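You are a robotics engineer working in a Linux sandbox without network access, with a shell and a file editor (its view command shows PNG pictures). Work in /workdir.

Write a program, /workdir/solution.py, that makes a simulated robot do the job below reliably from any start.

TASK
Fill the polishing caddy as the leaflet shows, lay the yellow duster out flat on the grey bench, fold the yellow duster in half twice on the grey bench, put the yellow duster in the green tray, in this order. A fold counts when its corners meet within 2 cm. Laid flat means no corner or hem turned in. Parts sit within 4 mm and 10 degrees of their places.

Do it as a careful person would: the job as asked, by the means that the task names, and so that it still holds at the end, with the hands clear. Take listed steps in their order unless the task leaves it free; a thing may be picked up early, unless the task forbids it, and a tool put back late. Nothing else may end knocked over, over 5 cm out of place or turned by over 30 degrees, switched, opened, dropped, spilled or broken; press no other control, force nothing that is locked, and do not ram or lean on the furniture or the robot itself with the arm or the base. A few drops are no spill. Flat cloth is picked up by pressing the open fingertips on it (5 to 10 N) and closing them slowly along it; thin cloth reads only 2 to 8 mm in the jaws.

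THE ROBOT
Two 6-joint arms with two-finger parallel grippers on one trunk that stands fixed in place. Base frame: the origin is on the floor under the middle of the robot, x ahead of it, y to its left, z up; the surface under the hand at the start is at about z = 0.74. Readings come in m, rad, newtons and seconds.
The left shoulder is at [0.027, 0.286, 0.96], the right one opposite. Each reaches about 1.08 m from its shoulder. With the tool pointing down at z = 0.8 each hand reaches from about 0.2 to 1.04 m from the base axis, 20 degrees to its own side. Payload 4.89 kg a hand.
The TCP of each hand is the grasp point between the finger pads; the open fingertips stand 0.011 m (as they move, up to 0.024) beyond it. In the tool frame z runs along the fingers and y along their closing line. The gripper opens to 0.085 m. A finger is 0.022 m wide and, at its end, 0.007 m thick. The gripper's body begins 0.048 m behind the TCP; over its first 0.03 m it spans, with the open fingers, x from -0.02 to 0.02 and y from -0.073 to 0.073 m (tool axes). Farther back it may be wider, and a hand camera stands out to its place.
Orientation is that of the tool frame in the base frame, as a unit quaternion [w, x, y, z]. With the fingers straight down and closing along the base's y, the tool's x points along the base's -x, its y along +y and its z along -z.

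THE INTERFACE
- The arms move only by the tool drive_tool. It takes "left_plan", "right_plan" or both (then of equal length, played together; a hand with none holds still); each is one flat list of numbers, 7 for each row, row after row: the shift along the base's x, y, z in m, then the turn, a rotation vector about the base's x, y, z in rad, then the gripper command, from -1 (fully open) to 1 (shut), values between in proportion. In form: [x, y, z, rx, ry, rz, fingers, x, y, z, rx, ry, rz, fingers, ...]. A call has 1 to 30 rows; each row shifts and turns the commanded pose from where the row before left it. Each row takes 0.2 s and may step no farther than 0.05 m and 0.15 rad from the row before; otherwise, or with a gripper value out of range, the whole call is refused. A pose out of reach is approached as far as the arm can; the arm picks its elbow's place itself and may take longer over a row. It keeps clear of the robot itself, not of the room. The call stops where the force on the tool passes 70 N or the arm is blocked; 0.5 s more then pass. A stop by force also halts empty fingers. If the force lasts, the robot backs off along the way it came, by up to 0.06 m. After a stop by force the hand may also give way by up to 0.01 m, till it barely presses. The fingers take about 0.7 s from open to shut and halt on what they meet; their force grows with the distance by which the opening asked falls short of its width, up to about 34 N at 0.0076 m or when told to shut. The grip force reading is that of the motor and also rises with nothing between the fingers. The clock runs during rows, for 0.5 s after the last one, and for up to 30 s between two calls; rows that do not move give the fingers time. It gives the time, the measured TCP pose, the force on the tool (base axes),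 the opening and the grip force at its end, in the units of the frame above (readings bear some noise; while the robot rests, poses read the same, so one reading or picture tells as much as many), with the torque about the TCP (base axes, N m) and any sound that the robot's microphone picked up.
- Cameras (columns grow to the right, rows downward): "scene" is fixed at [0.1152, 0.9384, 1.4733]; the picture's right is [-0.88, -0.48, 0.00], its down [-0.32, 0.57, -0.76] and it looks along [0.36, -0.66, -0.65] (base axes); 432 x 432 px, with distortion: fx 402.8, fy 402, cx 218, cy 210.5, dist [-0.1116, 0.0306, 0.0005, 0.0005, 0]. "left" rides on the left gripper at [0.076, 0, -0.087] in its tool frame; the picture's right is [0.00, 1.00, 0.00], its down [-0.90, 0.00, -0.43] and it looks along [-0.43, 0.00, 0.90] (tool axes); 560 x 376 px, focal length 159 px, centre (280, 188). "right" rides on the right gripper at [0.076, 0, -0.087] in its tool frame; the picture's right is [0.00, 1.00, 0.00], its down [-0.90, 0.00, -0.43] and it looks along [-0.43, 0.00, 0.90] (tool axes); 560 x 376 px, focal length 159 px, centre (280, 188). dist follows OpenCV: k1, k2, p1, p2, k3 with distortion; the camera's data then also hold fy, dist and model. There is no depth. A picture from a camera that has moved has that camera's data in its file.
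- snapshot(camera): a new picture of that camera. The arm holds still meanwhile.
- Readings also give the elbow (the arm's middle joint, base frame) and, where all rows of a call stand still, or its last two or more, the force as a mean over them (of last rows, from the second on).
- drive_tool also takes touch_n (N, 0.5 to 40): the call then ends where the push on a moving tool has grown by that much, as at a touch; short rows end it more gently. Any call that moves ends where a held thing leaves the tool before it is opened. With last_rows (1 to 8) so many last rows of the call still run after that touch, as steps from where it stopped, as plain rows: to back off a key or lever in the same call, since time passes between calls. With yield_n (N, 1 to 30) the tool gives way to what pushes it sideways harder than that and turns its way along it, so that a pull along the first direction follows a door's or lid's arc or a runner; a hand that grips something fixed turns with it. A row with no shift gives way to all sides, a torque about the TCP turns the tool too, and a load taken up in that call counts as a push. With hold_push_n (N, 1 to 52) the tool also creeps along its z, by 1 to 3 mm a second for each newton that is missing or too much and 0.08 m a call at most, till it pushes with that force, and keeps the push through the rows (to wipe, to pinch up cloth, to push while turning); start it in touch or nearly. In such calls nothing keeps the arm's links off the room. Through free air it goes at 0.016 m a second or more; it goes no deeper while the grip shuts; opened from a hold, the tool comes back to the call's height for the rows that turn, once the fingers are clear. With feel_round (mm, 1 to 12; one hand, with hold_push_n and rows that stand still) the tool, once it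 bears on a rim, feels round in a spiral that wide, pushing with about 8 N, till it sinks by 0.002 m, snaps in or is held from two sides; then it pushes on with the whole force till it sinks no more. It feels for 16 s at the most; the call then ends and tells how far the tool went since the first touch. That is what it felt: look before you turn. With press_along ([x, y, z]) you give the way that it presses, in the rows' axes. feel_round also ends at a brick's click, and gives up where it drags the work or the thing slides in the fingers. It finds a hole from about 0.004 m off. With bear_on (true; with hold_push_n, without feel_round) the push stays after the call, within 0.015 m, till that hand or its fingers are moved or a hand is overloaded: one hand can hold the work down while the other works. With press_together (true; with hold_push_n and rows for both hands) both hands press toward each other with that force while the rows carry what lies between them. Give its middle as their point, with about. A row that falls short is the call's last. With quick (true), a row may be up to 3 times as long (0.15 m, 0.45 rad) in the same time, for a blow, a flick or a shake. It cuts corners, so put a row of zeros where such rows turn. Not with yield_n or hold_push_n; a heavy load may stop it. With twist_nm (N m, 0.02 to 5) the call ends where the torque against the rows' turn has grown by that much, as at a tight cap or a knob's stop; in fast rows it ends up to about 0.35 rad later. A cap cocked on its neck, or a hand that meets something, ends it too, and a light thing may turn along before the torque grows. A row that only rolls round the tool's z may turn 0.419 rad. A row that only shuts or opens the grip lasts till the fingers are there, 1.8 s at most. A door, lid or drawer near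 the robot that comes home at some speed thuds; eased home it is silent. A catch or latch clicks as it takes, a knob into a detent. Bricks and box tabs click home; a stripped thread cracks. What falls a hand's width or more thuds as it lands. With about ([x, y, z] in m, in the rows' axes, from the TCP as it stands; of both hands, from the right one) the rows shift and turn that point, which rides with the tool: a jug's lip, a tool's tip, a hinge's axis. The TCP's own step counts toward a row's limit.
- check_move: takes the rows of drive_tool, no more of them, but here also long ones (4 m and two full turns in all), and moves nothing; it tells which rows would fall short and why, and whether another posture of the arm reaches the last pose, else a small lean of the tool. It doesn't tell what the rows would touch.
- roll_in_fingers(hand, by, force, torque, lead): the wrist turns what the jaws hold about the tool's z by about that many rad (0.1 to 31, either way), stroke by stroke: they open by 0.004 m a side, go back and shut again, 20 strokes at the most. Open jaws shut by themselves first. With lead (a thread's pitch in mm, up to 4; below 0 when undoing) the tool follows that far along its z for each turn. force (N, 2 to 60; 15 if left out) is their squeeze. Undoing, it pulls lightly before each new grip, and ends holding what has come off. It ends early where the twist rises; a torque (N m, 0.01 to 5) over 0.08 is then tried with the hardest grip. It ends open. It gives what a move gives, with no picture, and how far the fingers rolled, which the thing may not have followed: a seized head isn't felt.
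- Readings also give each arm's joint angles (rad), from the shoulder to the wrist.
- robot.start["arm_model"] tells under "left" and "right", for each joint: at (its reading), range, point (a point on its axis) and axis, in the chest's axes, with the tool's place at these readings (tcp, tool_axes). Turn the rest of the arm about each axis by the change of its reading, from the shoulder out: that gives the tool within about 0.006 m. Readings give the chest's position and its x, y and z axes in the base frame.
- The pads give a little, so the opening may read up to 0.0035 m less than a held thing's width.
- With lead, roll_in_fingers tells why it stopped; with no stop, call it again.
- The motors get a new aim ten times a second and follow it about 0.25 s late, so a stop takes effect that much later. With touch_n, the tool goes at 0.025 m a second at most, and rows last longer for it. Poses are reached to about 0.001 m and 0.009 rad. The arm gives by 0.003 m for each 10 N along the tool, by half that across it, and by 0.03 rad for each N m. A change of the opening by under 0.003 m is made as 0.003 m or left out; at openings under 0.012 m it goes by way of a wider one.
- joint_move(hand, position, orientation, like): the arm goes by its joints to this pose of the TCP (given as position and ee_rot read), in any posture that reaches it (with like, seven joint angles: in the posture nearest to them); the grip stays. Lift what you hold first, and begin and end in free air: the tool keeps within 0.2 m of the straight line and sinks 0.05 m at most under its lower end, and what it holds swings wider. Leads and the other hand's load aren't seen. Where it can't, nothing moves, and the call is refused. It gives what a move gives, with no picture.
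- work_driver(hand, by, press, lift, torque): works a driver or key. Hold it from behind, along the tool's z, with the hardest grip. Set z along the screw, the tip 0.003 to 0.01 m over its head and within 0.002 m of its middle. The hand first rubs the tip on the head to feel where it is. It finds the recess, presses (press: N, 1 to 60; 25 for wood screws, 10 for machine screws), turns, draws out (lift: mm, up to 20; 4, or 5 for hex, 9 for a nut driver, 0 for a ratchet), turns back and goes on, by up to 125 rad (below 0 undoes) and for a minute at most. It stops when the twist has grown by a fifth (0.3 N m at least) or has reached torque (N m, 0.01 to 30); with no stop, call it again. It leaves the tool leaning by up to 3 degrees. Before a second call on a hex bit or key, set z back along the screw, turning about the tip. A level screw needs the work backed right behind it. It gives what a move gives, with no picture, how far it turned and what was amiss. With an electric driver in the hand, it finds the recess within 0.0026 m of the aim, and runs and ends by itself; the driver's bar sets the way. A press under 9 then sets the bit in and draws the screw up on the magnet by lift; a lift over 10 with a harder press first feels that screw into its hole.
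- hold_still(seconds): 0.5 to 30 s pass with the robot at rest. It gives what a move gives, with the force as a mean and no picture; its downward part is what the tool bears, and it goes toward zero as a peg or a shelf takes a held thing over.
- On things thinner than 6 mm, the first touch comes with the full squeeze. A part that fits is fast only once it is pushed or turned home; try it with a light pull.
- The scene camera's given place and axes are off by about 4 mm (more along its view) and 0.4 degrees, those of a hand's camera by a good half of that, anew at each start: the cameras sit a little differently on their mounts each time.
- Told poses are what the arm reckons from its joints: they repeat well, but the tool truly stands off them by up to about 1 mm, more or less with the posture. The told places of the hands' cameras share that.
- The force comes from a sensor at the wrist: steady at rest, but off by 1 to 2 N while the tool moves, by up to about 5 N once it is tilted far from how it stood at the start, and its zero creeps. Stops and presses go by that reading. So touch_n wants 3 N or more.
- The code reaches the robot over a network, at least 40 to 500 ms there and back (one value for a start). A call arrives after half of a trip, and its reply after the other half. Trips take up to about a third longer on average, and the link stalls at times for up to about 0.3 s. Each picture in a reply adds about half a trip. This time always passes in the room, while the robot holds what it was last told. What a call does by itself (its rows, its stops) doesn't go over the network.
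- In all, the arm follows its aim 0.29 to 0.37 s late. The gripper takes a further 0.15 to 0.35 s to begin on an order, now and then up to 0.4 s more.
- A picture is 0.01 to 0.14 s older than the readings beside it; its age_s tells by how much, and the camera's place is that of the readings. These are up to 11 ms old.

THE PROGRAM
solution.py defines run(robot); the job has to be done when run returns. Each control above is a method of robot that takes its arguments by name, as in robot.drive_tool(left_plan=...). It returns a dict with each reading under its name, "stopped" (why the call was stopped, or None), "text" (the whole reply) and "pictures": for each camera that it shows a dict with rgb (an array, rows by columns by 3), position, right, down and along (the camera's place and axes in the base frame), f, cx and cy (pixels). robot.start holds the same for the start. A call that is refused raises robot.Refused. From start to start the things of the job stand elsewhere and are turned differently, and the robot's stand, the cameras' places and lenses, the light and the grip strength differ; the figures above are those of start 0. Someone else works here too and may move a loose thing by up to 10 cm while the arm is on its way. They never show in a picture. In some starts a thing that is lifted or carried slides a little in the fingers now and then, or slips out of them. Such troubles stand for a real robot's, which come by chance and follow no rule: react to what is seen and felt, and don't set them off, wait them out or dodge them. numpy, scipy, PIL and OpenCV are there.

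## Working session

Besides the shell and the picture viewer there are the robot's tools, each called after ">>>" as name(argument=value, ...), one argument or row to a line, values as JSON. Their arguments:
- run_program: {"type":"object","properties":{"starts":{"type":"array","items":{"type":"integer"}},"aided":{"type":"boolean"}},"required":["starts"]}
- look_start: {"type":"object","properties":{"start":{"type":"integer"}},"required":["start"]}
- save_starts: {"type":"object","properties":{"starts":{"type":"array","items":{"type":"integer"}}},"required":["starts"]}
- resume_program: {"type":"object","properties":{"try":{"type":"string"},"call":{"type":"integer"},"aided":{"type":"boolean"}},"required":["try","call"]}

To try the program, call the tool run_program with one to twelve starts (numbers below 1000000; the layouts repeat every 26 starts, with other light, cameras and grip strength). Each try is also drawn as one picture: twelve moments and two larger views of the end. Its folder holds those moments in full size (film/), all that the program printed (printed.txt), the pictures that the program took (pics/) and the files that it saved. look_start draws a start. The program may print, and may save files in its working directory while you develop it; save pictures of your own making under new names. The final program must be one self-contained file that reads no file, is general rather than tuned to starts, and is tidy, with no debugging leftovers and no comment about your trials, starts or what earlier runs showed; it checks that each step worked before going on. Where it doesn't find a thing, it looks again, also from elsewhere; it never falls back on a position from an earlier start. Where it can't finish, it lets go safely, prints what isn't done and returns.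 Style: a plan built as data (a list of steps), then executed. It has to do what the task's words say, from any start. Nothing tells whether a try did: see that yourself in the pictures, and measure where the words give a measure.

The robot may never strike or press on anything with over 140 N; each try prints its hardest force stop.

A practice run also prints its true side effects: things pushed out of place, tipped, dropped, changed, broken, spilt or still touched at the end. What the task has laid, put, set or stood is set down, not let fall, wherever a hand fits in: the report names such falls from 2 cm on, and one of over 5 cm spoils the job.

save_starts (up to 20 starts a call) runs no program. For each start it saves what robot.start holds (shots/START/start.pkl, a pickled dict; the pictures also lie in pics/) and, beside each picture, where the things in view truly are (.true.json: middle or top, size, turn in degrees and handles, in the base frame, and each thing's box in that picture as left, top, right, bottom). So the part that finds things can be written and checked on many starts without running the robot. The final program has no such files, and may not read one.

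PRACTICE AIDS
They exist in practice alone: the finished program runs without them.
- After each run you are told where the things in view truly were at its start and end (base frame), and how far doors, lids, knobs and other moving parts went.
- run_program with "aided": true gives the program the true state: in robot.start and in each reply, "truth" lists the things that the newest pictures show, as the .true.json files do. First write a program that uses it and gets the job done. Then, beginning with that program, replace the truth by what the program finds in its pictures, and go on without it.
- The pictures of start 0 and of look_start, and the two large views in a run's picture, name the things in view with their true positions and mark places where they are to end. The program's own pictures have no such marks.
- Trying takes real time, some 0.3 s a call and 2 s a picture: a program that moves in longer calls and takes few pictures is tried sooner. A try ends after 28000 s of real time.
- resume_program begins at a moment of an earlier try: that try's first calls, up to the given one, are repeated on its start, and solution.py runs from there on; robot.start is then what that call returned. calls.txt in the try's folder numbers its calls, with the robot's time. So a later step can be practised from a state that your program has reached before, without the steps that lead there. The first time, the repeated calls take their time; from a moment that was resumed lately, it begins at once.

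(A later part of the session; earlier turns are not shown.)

View /workdir/view/a.png

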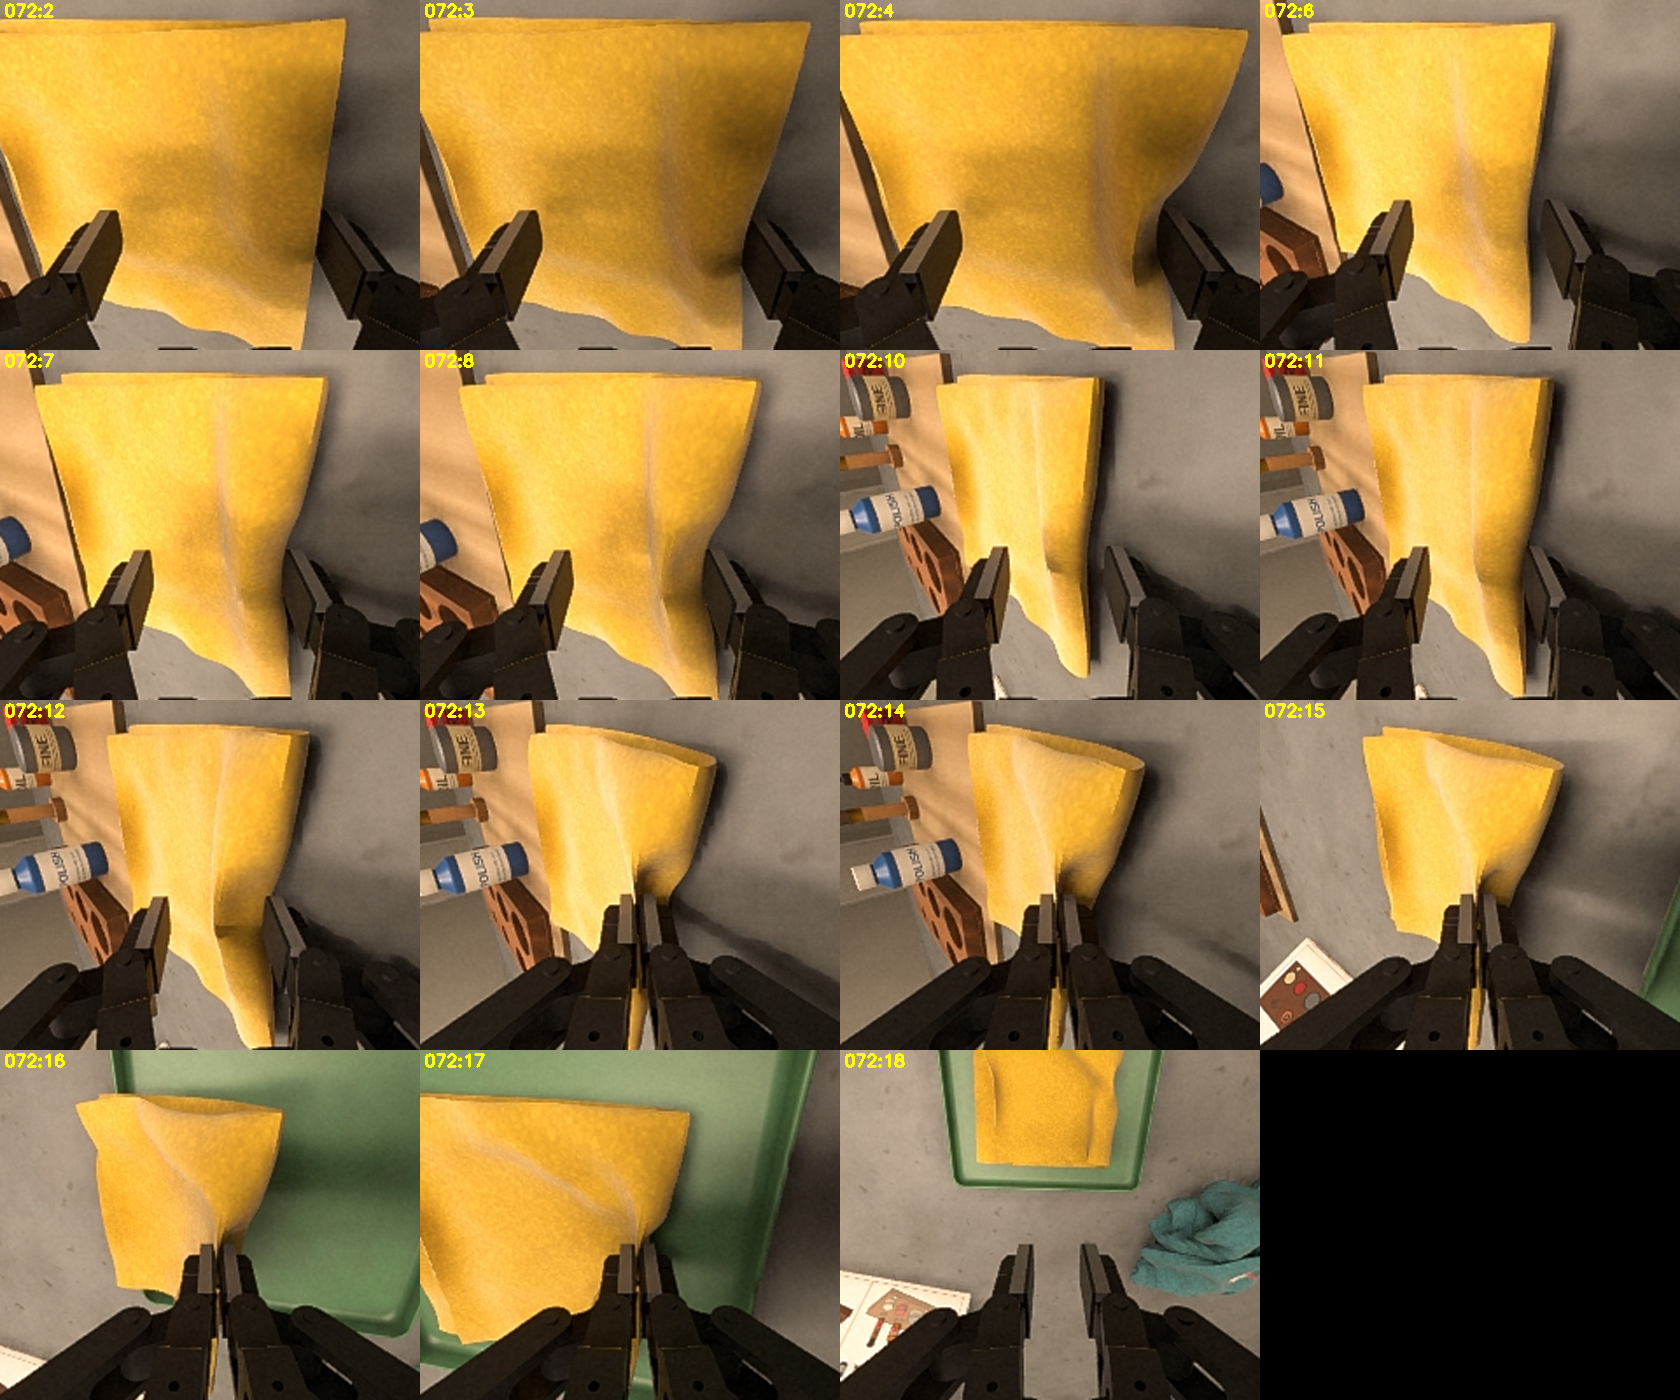

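```bash
cd /workdir; for s in 11 17 18; do echo == $s; grep -A22 "> put_in_tray" runs/031_start$s/log.txt | cut -c1-260 | grep -v "find_tray\|outline"; done; grep -n -A22 "def put_in_tray" dev/p3_old.py | cut -c1-170; grep -l "tray" dev/exp*.py
```

```text
== 11
   > put_in_tray
#155 t=303.9 real=859 drive_tool {'left_plan': 6} left:p=[0.7097, 0.3705, 1.0504] F=[0.2, -0.2, 0.8] gap=0.0851 gf=0.1
#156 t= real=860 snapshot {'camera': 'left'}  snap031 open=0.23 top=0.777 own=[[0.66, -0.011, 0.741], [0.638, 0.001, 0.741], [0.631, 0.025, 0.766], [0.649, 0.025, 0.741]]
#157 t=305.4 real=861 drive_tool {'left_plan': 3} left:p=[0.7309, 0.4655, 0.9993] F=[0.3, 0.1, 0.2] gap=0.0851 gf=0.0
#158 t= real=862 snapshot {'camera': 'left'}  snap032 open=0.23 top=0.777 own=[[0.66, -0.011, 0.741], [0.638, 0.001, 0.741], [0.631, 0.025, 0.766], [0.649, 0.025, 0.741]]
#159 t=308.9 real=866 drive_tool {'left_plan': 8} left:p=[0.6558, 0.0968, 1.0298] F=[0.4, 0.0, 0.5] gap=0.0851 gf=0.1
#160 t= real=867 snapshot {'camera': 'left'}  snap033 open=0.23 top=0.777 own=[[0.66, -0.011, 0.741], [0.638, 0.001, 0.741], [0.631, 0.025, 0.766], [0.649, 0.025, 0.741]]
   > pinch
#161 t=312.0 real=872 drive_tool {'left_plan': 7} left:p=[0.5942, 0.0949, 0.771] F=[0.7, 0.5, 1.4] gap=0.0752 gf=0.0
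#162 t=313.6 real=880 drive_tool {'left_plan': 1, 'touch_n': 4} left:p=[0.5947, 0.0955, 0.7579] F=[0.4, 0.4, 3.2] gap=0.0757 gf=0.5 STOP stopped in row 1 (left hand): the force on the tool changed by as much as was asked; the commanded pose now li
#163 t=322.8 real=931 drive_tool {'left_plan': 9, 'hold_push_n': 7} left:p=[0.5949, 0.0955, 0.7691] F=[1.2, 0.9, 6.9] gap=0.0084 gf=15.1
#164 t=323.9 real=937 drive_tool {'left_plan': 2} left:p=[0.5948, 0.0957, 0.7785] F=[0.4, -0.1, 0.9] gap=0.0079 gf=13.5
   < pinch True 0.0079 0.0851
#165 t=328.8 real=968 drive_tool {'left_plan': 21} left:p=[0.6555, 0.4703, 0.7845] F=[0.0, -0.3, 1.1] gap=0.0079 gf=13.5
#166 t=330.1 real=977 drive_tool {'left_plan': 1, 'touch_n': 3} left:p=[0.6557, 0.4701, 0.7749] F=[0.5, 0.1, 1.6] gap=0.0079 gf=13.8 STOP stopped in row 1 (left hand): the force on the tool changed by as much as was asked; the commanded pose now li
#167 t=332.8 real=991 drive_tool {'left_plan': 7, 'hold_push_n': 5} left:p=[0.6569, 0.5082, 0.7728] F=[0.5, -0.1, 0.9] gap=0.0757 gf=0.0
#168 t=334.3 real=994 drive_tool {'left_plan': 4} left:p=[0.6567, 0.5079, 0.9502] F=[0.6, -0.7, 0.3] gap=0.0757 gf=0.0
#169 t=335.8 real=996 drive_tool {'left_plan': 4} left:p=[0.71, 0.3705, 1.0499] F=[0.7, 0.4, 0.9] gap=0.0851 gf=0.1
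== 17
   > put_in_tray
#154 t=374.7 real=974 drive_tool {'left_plan': 2} left:p=[0.6626, 0.4658, 1.0505] F=[-0.3, -0.3, -0.4] gap=0.0851 gf=0.0
#155 t= real=976 snapshot {'camera': 'left'}  snap035 open=0.22 top=0.788 own=[[0.61, 0.078, 0.741], [0.606, 0.088, 0.741], [0.55, 0.106, 0.747], [0.61, 0.107, 0.766]]
#156 t=377.0 real=978 drive_tool {'left_plan': 2} left:p=[0.611, 0.4612, 0.9991] F=[0.6, 0.1, 0.1] gap=0.0851 gf=0.0
#157 t= real=979 snapshot {'camera': 'left'}  snap036 open=0.22 top=0.788 own=[[0.61, 0.078, 0.741], [0.606, 0.088, 0.741], [0.55, 0.106, 0.747], [0.61, 0.107, 0.766]]
#158 t=380.4 real=983 drive_tool {'left_plan': 6} left:p=[0.6041, 0.1909, 1.0303] F=[0.7, 0.4, 0.1] gap=0.0851 gf=0.1
#159 t= real=984 snapshot {'camera': 'left'}  snap037 open=0.22 top=0.788 own=[[0.61, 0.078, 0.741], [0.606, 0.088, 0.741], [0.55, 0.106, 0.747], [0.61, 0.107, 0.766]]
   > pinch
#160 t=383.8 real=989 drive_tool {'left_plan': 7} left:p=[0.5375, 0.1848, 0.7713] F=[0.2, 0.6, 1.2] gap=0.0752 gf=0.0
#161 t=385.8 real=996 drive_tool {'left_plan': 1, 'touch_n': 4} left:p=[0.5376, 0.1851, 0.7594] F=[-0.4, -0.8, 2.3] gap=0.0756 gf=0.9 STOP stopped in row 1 (left hand): the force on the tool changed by as much as was asked; the commanded pose now li
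#162 t=390.9 real=1022 drive_tool {'left_plan': 9, 'hold_push_n': 7} left:p=[0.5382, 0.1848, 0.769] F=[0.8, -0.3, 5.7] gap=0.0068 gf=18.7
#163 t=392.4 real=1031 drive_tool {'left_plan': 2} left:p=[0.5381, 0.1848, 0.7782] F=[0.0, -0.1, -0.3] gap=0.0068 gf=18.5
   < pinch True 0.0068 0.0851
#164 t=397.1 real=1058 drive_tool {'left_plan': 18} left:p=[0.5346, 0.4661, 0.7847] F=[0.4, 0.5, 0.5] gap=0.0068 gf=18.1
#165 t=399.1 real=1068 drive_tool {'left_plan': 1, 'touch_n': 3} left:p=[0.5353, 0.4661, 0.7734] F=[0.7, -0.3, 2.9] gap=0.0068 gf=18.2 STOP stopped in row 1 (left hand): the force on the tool changed by as much as was asked; the commanded pose now li
#166 t=401.7 real=1082 drive_tool {'left_plan': 7, 'hold_push_n': 5} left:p=[0.539, 0.5027, 0.7719] F=[-0.5, -0.2, 0.2] gap=0.0752 gf=0.0
#167 t=403.6 real=1084 drive_tool {'left_plan': 4} left:p=[0.538, 0.5023, 0.9504] F=[-0.3, -0.5, 0.6] gap=0.0752 gf=0.1
#168 t=405.6 real=1085 drive_tool {'left_plan': 4} left:p=[0.6626, 0.4672, 1.0499] F=[-0.7, 0.5, 0.0] gap=0.0851 gf=0.0
== 18
   > put_in_tray
#311 t=702.3 real=2254 drive_tool {'left_plan': 2} left:p=[0.6609, 0.4711, 1.0495] F=[-0.3, -0.3, -0.2] gap=0.0851 gf=0.0
#312 t= real=2255 snapshot {'camera': 'left'}  snap057 open=0.26 top=0.766 own=[[0.606, 0.092, 0.741], [0.594, 0.09, 0.744], [0.596, 0.093, 0.743], [0.59, 0.08, 0.741]]
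#313 t=703.8 real=2256 drive_tool {'left_plan': 2} left:p=[0.6496, 0.4295, 0.9997] F=[0.1, 0.2, 0.1] gap=0.0851 gf=0.0
#314 t= real=2257 snapshot {'camera': 'left'}  snap058 open=0.26 top=0.766 own=[[0.606, 0.092, 0.741], [0.594, 0.09, 0.744], [0.596, 0.093, 0.743], [0.59, 0.08, 0.741]]
#315 t=706.1 real=2259 drive_tool {'left_plan': 5} left:p=[0.6039, 0.1962, 1.0307] F=[-0.1, 0.2, -0.5] gap=0.0851 gf=0.1
#316 t= real=2260 snapshot {'camera': 'left'}  snap059 open=0.26 top=0.766 own=[[0.606, 0.092, 0.741], [0.594, 0.09, 0.744], [0.596, 0.093, 0.743], [0.59, 0.08, 0.741]]
   > pinch
#317 t=708.5 real=2263 drive_tool {'left_plan': 7} left:p=[0.531, 0.1929, 0.7708] F=[0.0, 0.2, 0.0] gap=0.0752 gf=0.0
#318 t=710.2 real=2269 drive_tool {'left_plan': 1, 'touch_n': 4} left:p=[0.5314, 0.1933, 0.7579] F=[0.1, 0.1, 2.1] gap=0.0742 gf=0.9 STOP stopped in row 1 (left hand): the force on the tool changed by as much as was asked; the commanded pose now li
#319 t=714.6 real=2288 drive_tool {'left_plan': 9, 'hold_push_n': 7} left:p=[0.5317, 0.1938, 0.7684] F=[-0.1, 2.2, 6.5] gap=0.0059 gf=15.1
#320 t=715.8 real=2293 drive_tool {'left_plan': 2} left:p=[0.5306, 0.1932, 0.7775] F=[0.0, -0.3, -0.6] gap=0.0059 gf=14.6
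   < pinch True 0.0059 0.0851
#321 t=720.1 real=2311 drive_tool {'left_plan': 17} left:p=[0.5715, 0.435, 0.7848] F=[0.4, -0.6, 0.6] gap=0.0059 gf=14.9
#322 t=721.6 real=2317 drive_tool {'left_plan': 1, 'touch_n': 3} left:p=[0.5724, 0.435, 0.7745] F=[0.0, 0.5, 1.3] gap=0.0059 gf=14.9 STOP stopped in row 1 (left hand): the force on the tool changed by as much as was asked; the commanded pose now li
#323 t=723.8 real=2325 drive_tool {'left_plan': 7, 'hold_push_n': 5} left:p=[0.57, 0.4726, 0.7727] F=[0.0, -0.6, -0.1] gap=0.0756 gf=0.1
#324 t=725.4 real=2328 drive_tool {'left_plan': 4} left:p=[0.5699, 0.4726, 0.9499] F=[-0.7, -0.6, -0.1] gap=0.0756 gf=0.0
#325 t=726.8 real=2329 drive_tool {'left_plan': 3} left:p=[0.6611, 0.4702, 1.0498] F=[-0.2, -0.5, -0.2] gap=0.0851 gf=0.0
348:    def put_in_tray(self):
349-        arms, gap = self.arms, 0.075
350-        tray = self.find_tray()
351-        box = self.outline().box
352-        spot = box.place((0, box.size[1] / 2 - gap / 2 - 0.01))
353-        if not self.pinch({"left": (spot, closing_along("left", box.axes[1]))}, gap):
354-            raise Trouble("the duster could not be pinched")
355-        axes = turn(UP, tray.yaw - box.yaw) @ arms.axes("left")
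356-        profile = ((-0.09, 0.89), (-0.09, 0.89), (-0.085, 0.865), (-0.02, 0.8), (0.005, 0.784))
357-        self.carry({"left": [(at(spot, 0.83),), (at(spot + 0.02 * box.axes[1], 0.89),)]
358-                    + [(at(tray.place((0, run)), z), axes) for run, z in profile]})
359-        arms.go("left", (at(arms.place("left"), 0.755),), touch_n=3)
360-        place = arms.place("left")
361-        opening = [(place + at(tray.axes[1], 0) * share * gap / 2, None, share * gap) for share in (0.25, 0.5, 0.75, 1)]
362-        arms.go("left", (None,), (None,), *opening, (None,), hold_push_n=5)
363-        self.find_tray()
dev/exp12.py
dev/exp18.py
dev/exp24.py
dev/exp25.py
dev/exp26.py
dev/exp27.py
dev/exp28.py
dev/exp29.py
dev/exp30.py
dev/exp32.py
dev/exp33.py
```

```bash
cd /workdir; wc -l src/*.py; cat src/p0_core.py
```

```text
  324 src/p0_core.py
  251 src/p1_sight.py
  300 src/p2_caddy.py
  504 src/p3_duster.py
   61 src/p4_plan.py
 1440 total
"""Fills the polishing caddy, then lays the duster flat, folds it twice and puts it in the tray."""
import collections
import copy
import functools
import itertools
import math

import cv2
import numpy as np
from scipy import ndimage, optimize
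from scipy.spatial.transform import Rotation

DOWN = np.array([[-1.0, 0, 0], [0, 1, 0], [0, 0, -1]])
UP = np.array([0.0, 0, 1])
FULL_GAP = 0.085
HANDS = ("left", "right")
CAMERA = np.array([0.076, 0, -0.087])
SHOULDERS = {"left": np.array([0.06, 0.42]), "right": np.array([0.06, -0.42])}
CLEAR_ROWS = 203

BENCH_Z = 0.74
BOARD_Z = 0.749
CADDY_Z = 0.773
POCKET_Z = 0.755
BOARD_SIZE = (0.33, 0.28)
CADDY_SIZE = (0.128, 0.232)

# Each paint is one or more boxes of log(red / green), log(green / blue) and log(brightness), the bench being zero.
PAINTS = {
    "bench": [(-0.03, 0.04, -0.02, 0.05, -0.35, 0.2)],
    "board": [(0.1, 0.25, 0.13, 0.36, -0.15, 0.7)],
    "caddy": [(0.27, 0.65, 0.12, 0.6, -1.6, 0.55)],
    "floor": [(0.05, 0.25, 0.25, 0.7, -1.0, 0.0)],
    "duster": [(0.08, 0.3, 0.5, 2.0, -0.9, 0.9)],
    "duster in shade": [(0.1, 0.42, 0.6, 2.0, -2.2, 0.9)],
    "green": [(-0.7, -0.1, 0.03, 0.45, -1.4, 0.5)],
    "steel": [(-0.02, 0.04, -0.06, 0.0, -0.8, 0.35), (0.0, 0.18, -0.03, 0.25, -0.9, -0.35)],
    "paper": [(0.04, 0.12, 0.14, 0.35, 0.1, 0.7), (0.1, 0.24, 0.22, 0.45, -0.6, 0.1)],
    "cream": [(-0.02, 0.08, 0.0, 0.16, 0.5, 1.2), (0.05, 0.2, 0.1, 0.35, -0.3, 0.5)],
    "red": [(0.65, 2.0, -0.05, 0.3, -0.7, 0.9), (0.3, 0.7, -0.05, 0.08, 0.3, 0.9)],
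    "metal": [(-0.03, 0.2, -0.03, 0.25, -1.2, 0.0), (-0.03, 0.06, -0.03, 0.06, 0.0, 1.2)],
    "handle": [(0.3, 0.42, 0.45, 0.65, -0.4, 0.6)],
    "brass": [(0.3, 0.5, 0.8, 2.0, -0.7, 0.5)],
    "bristle": [(0.15, 0.24, 0.11, 0.22, -0.4, 0.05), (0.12, 0.3, 0.12, 0.32, -1.0, -0.4)],
    "orange": [(0.38, 0.75, 0.55, 1.8, -0.4, 0.9)],
    "black": [(-0.05, 0.25, -0.05, 0.2, -2.5, -0.4), (-0.03, 0.1, -0.05, 0.06, -0.4, 0.1)],
    "blue": [(-0.8, -0.1, -0.7, -0.17, -1.3, 0.7)],
    "white": [(-0.06, 0.06, -0.1, 0.1, 0.4, 1.2), (0.0, 0.22, 0.0, 0.36, -0.5, 0.4)],
}


class Trouble(Exception):
    """A step cannot be finished."""


def unit(v):
    v = np.asarray(v, float)
    return v / max(np.linalg.norm(v), 1e-12)


def turn(axis, angle):
    return Rotation.from_rotvec(unit(axis) * angle).as_matrix()


def at(xy, z):
    return np.array([xy[0], xy[1], z], float)


def heading(angle):
    return np.stack([np.cos(angle), np.sin(angle)], -1)


def bearing(v):
    return math.atan2(v[1], v[0])


def wrap(angle, period=2 * math.pi):
    return (angle + period / 2) % period - period / 2


def upright_to(axis):
    """The shortest turn that takes the vertical to this axis."""
    return turn(np.cross(UP, axis) + [1e-9, 0, 0], math.acos(np.clip(axis[2], -1, 1)))


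def tool(yaw=0.0, pitch=0.0):
    """Fingers down, turned by yaw; a positive pitch swings the fingertips away from the camera's side."""
    return turn(UP, yaw) @ turn([0, 1, 0], -pitch) @ DOWN


def yaw_of(axes):
    return wrap(bearing(axes[:, 1]) - math.pi / 2)


def tip_reach(gap):
    """How far the fingertips stand beyond the TCP at this opening."""
    sine = min(gap, FULL_GAP) / 2 / 0.0573 - 0.093
    return 0.011 + 0.0573 * (math.sqrt(1 - sine * sine) - 0.761)


def between(axes, goal, shares):
    """The turns that take the hand these shares of the way to new axes, never swinging round by the back."""
    swing = yaw_of(goal) - yaw_of(axes)
    tilt = Rotation.from_matrix(turn(UP, -swing) @ goal @ axes.T).as_rotvec()
    return Rotation.from_rotvec(np.outer(shares, UP * swing)) * Rotation.from_rotvec(np.outer(shares, tilt))


def hand_boxes(gap):
    """The hand as boxes in its own axes: the two far corners of each."""
    spans = [(-0.011, 0.011, gap / 2 + 0.013, -0.025, tip_reach(gap)), (-0.015, 0.015, gap / 2 + 0.033, -0.06, -0.024),
             (-0.02, 0.02, 0.072, -0.095, -0.06), (-0.057, 0.04, 0.04, -0.25, -0.08), (0.04, 0.1, 0.025, -0.13, -0.082)]
    return np.array([[(back, -side, high), (front, side, low)] for back, front, side, high, low in spans])


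def clearance(place, axes, boxes, points):
    """How near boxes that ride with the hand come to any of the points; negative where they would strike one."""
    local = ((points - place) @ axes)[:, None]
    beyond = np.maximum(boxes[:, 0] - local, local - boxes[:, 1])
    return (np.linalg.norm(beyond.clip(0), axis=-1) + beyond.max(-1).clip(None, 0)).min()


def lowest(place, axes, boxes):
    return place[2] + (boxes * axes[2]).min(1).sum(1).min()


class Grid:
    """A map of a part of the bench: rows run along x, columns along y."""

    def __init__(self, low, high, cell):
        self.low, self.cell = np.array(low, float), cell
        self.shape = tuple(int(round(n)) + 1 for n in (np.array(high) - self.low) / cell)
        self.xy = self.low + np.moveaxis(np.indices(self.shape), 0, -1) * cell

    def points(self, z):
        return np.dstack([self.xy, np.full(self.shape, z)])

    def place(self, row_column):
        return self.low + np.asarray(row_column) * self.cell

    def index(self, xy):
        return (np.asarray(xy)[..., :2] - self.low) / self.cell


class Box:
    """A level rectangle."""

    def __init__(self, centre, yaw, size):
        self.centre, self.yaw, self.size = np.array(centre[:2], float), yaw, np.array(size, float)
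        self.axes = np.array([heading(yaw), heading(yaw + math.pi / 2)])

    def place(self, local):
        return self.centre + np.asarray(local) @ self.axes

    def local(self, points):
        return (np.asarray(points)[..., :2] - self.centre) @ self.axes.T

    def outside(self, points):
        """How far the points lie beyond the edge; negative within."""
        return (np.abs(self.local(points)) - self.size / 2).max(-1)

    def corners(self):
        return self.place(np.array([[1, 1], [-1, 1], [-1, -1], [1, -1]]) * self.size / 2)


class View:
    """One picture of a hand's camera."""

    def __init__(self, data):
        self.rgb = np.asarray(data["rgb"])
        self.place = np.array(data["position"], float)
        self.axes = np.array([data["right"], data["down"], data["along"]], float)
        self.focal = float(data["f"])
        self.centre = np.array([data["cx"], data["cy"]], float) - 0.5
        self.pixels = np.dstack(np.indices(self.rgb.shape[:2])[::-1])
        self.colour = self.rgb.astype(np.float32) / self.grey().astype(np.float32)
        red, green, blue = np.moveaxis(np.log(self.colour + 0.03), 2, 0)
        self.tone = np.dstack([red - green, green - blue, np.maximum(np.maximum(red, green), blue)])
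        burnt_out = self.rgb[..., :2] > 247
        self.tone[..., :2][burnt_out] = self.tone[..., :2][burnt_out].clip(0.02)
        self.matches, self.behind = {}, None

    def remounted(self, mount):
        """The same picture with the camera shifted and turned in its own axes."""
        view = copy.copy(self)
        view.place = self.place + mount[:3] @ self.axes
        view.axes = Rotation.from_rotvec(mount[3:]).as_matrix() @ self.axes
        return view

    def grey(self):
        """The colour of the bench in this picture."""
        x = self.on_plane(self.pixels[:CLEAR_ROWS:3, ::3], BENCH_Z)[..., 0]
        seen = self.rgb[:CLEAR_ROWS:3, ::3].astype(float)
        on_bench = (x > 0.45) & (x < 0.9)
        seen = seen[on_bench] if on_bench.sum() > 300 else seen.reshape(-1, 3)
        grey = np.array([140.0, 138, 132])
        for reach in (0.25, 0.15, 0.08):
            ratio = seen / grey
            near = (np.ptp(ratio, axis=1) < reach * ratio.max(1)) & (ratio.max(1) > 0.4) & (seen.max(1) < 235)
            if near.sum() > 10:
                grey = np.median(seen[near], axis=0)
        return grey

    def match(self, paint):
        """How well each pixel fits a paint, from 0 to 1."""
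        if paint not in self.matches:
            fits = []
            for box in np.array(PAINTS[paint], np.float32):
                miss = np.maximum(box[::2] - self.tone, self.tone - box[1::2]).clip(0) / np.float32([0.04, 0.04, 0.12])
                fits.append(np.exp(-0.5 * (miss ** 2).sum(-1)))
            self.matches[paint] = np.max(fits, axis=0)
        return self.matches[paint]

    def project(self, points):
        q = (np.asarray(points, float) - self.place) @ self.axes.T
        return q[..., :2] / np.maximum(q[..., 2:], 1e-4) * self.focal + self.centre

    def rays(self, pixels):
        n = (np.asarray(pixels, float) - self.centre) / self.focal
        return np.concatenate([n, np.ones_like(n[..., :1])], -1) @ self.axes

    def on_plane(self, pixels, z):
        d = self.rays(pixels)
        return self.place + d * ((z - self.place[2]) / np.minimum(d[..., 2:], -1e-6))

    def sample(self, image, points):
        """The image at a two-dimensional array of points; zero where they are out of sight."""
        px = self.project(points).astype(np.float32)
        return cv2.remap(image, px[..., 0], px[..., 1], cv2.INTER_LINEAR)


class Arms:
    """Moves the hands along paths of poses and keeps the newest readings."""

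    def __init__(self, robot):
        self.robot = robot
        self.state = robot.start
        self.asked = {h: 0.0 if self.gap(h) < 0.012 else self.gap(h) for h in HANDS}
        self.mount = {h: np.zeros(6) for h in HANDS}

    def place(self, hand):
        return np.array(self.state[hand + "_position"], float)

    def axes(self, hand):
        w, x, y, z = self.state[hand + "_ee_rot"]
        return Rotation.from_quat([x, y, z, w]).as_matrix()

    def gap(self, hand):
        return self.state[hand + "_finger_gap"]

    def fingertips(self, hand):
        return self.place(hand) + self.axes(hand)[:, 2] * tip_reach(self.asked[hand])

    def look(self, camera):
        return View(self.robot.snapshot(camera=camera)["pictures"][camera]).remounted(self.mount[camera])

    def rows(self, paths, step=0.048, spin=0.14):
        """Rows that take each hand through its waypoints (place, axes, opening; None keeps it), in step."""
        now = {h: (self.place(h), self.axes(h), self.asked[h]) for h in paths}
        rows = {h: [] for h in paths}
        for waypoints in zip(*paths.values()):
            then = {h: [old if new is None else new for old, new in zip(now[h], (*waypoint, None, None))]
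                    for h, waypoint in zip(paths, waypoints)}
            shifts = {h: np.subtract(then[h][0], now[h][0]) for h in paths}
            n = max(1, *(math.ceil(max(np.linalg.norm(shifts[h]) / step,
                                       between(now[h][1], then[h][1], [0.01]).magnitude()[0] * 100 / spin)) for h in paths))
            for h in paths:
                turned = between(now[h][1], then[h][1], np.linspace(0, 1, n + 1))
                grip = float(np.clip(1 - 2 * then[h][2] / FULL_GAP, -1, 1))
                rows[h] += [[*(shifts[h] / n).tolist(), *r, grip] for r in (turned[1:] * turned[:-1].inv()).as_rotvec().tolist()]
            now = then
        return rows

    def reaches(self, paths):
        rows = self.rows(paths, step=0.25, spin=0.6)
        try:
            reply = self.robot.check_move(**{h + "_plan": sum(r, []) for h, r in rows.items()})
        except self.robot.Refused:
            return False
        return "short" not in reply["text"]

    def follow(self, paths, step=0.048, spin=0.14, **options):
        """Drives the paths; False where the robot stopped on the way."""
        rows = self.rows(paths, step, spin)
        for first in range(0, len(next(iter(rows.values()))), 30):
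            part = {h: r[first:first + 30] for h, r in rows.items()}
            try:
                self.state = self.robot.drive_tool(**{h + "_plan": sum(r, []) for h, r in part.items()}, **options)
            except self.robot.Refused as refusal:
                raise Trouble(f"a move was refused: {refusal}") from refusal
            for h, r in part.items():
                self.asked[h] = (1 - r[-1][6]) * FULL_GAP / 2
            if self.state["stopped"]:
                return False
        return True

    def go(self, hand, *waypoints, **options):
        return self.follow({hand: waypoints}, **options)

    def travel(self, paths, **options):
        """Drives the paths through free air, and has to arrive."""
        if not self.follow(paths, **options):
            raise Trouble(self.state["stopped"])
        for h, path in paths.items():
            places = [waypoint[0] for waypoint in path if waypoint[0] is not None]
            if places and np.linalg.norm(self.place(h) - places[-1]) > 0.012:
                raise Trouble(f"the {h} hand fell short of its aim")

    def move(self, hand, *waypoints, **options):
        self.travel({hand: waypoints}, **options)

    def open(self, *hands, gap):
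        for _ in range(3):
            if self.follow({h: [(None, None, gap), (None,)] for h in hands}):
                return

    def rise(self, hand, z):
        if self.place(hand)[2] < z - 0.005:
            self.go(hand, (at(self.place(hand), z),))

    def look_down_on(self, hand, xy, z, yaw=0.0, gap=None):
        """A picture with the camera straight over a spot, and the TCP at this height."""
        axes = tool(yaw)
        self.move(hand, (at(xy[:2] - (axes @ CAMERA)[:2], z), axes, gap))
        return self.look(hand)
```

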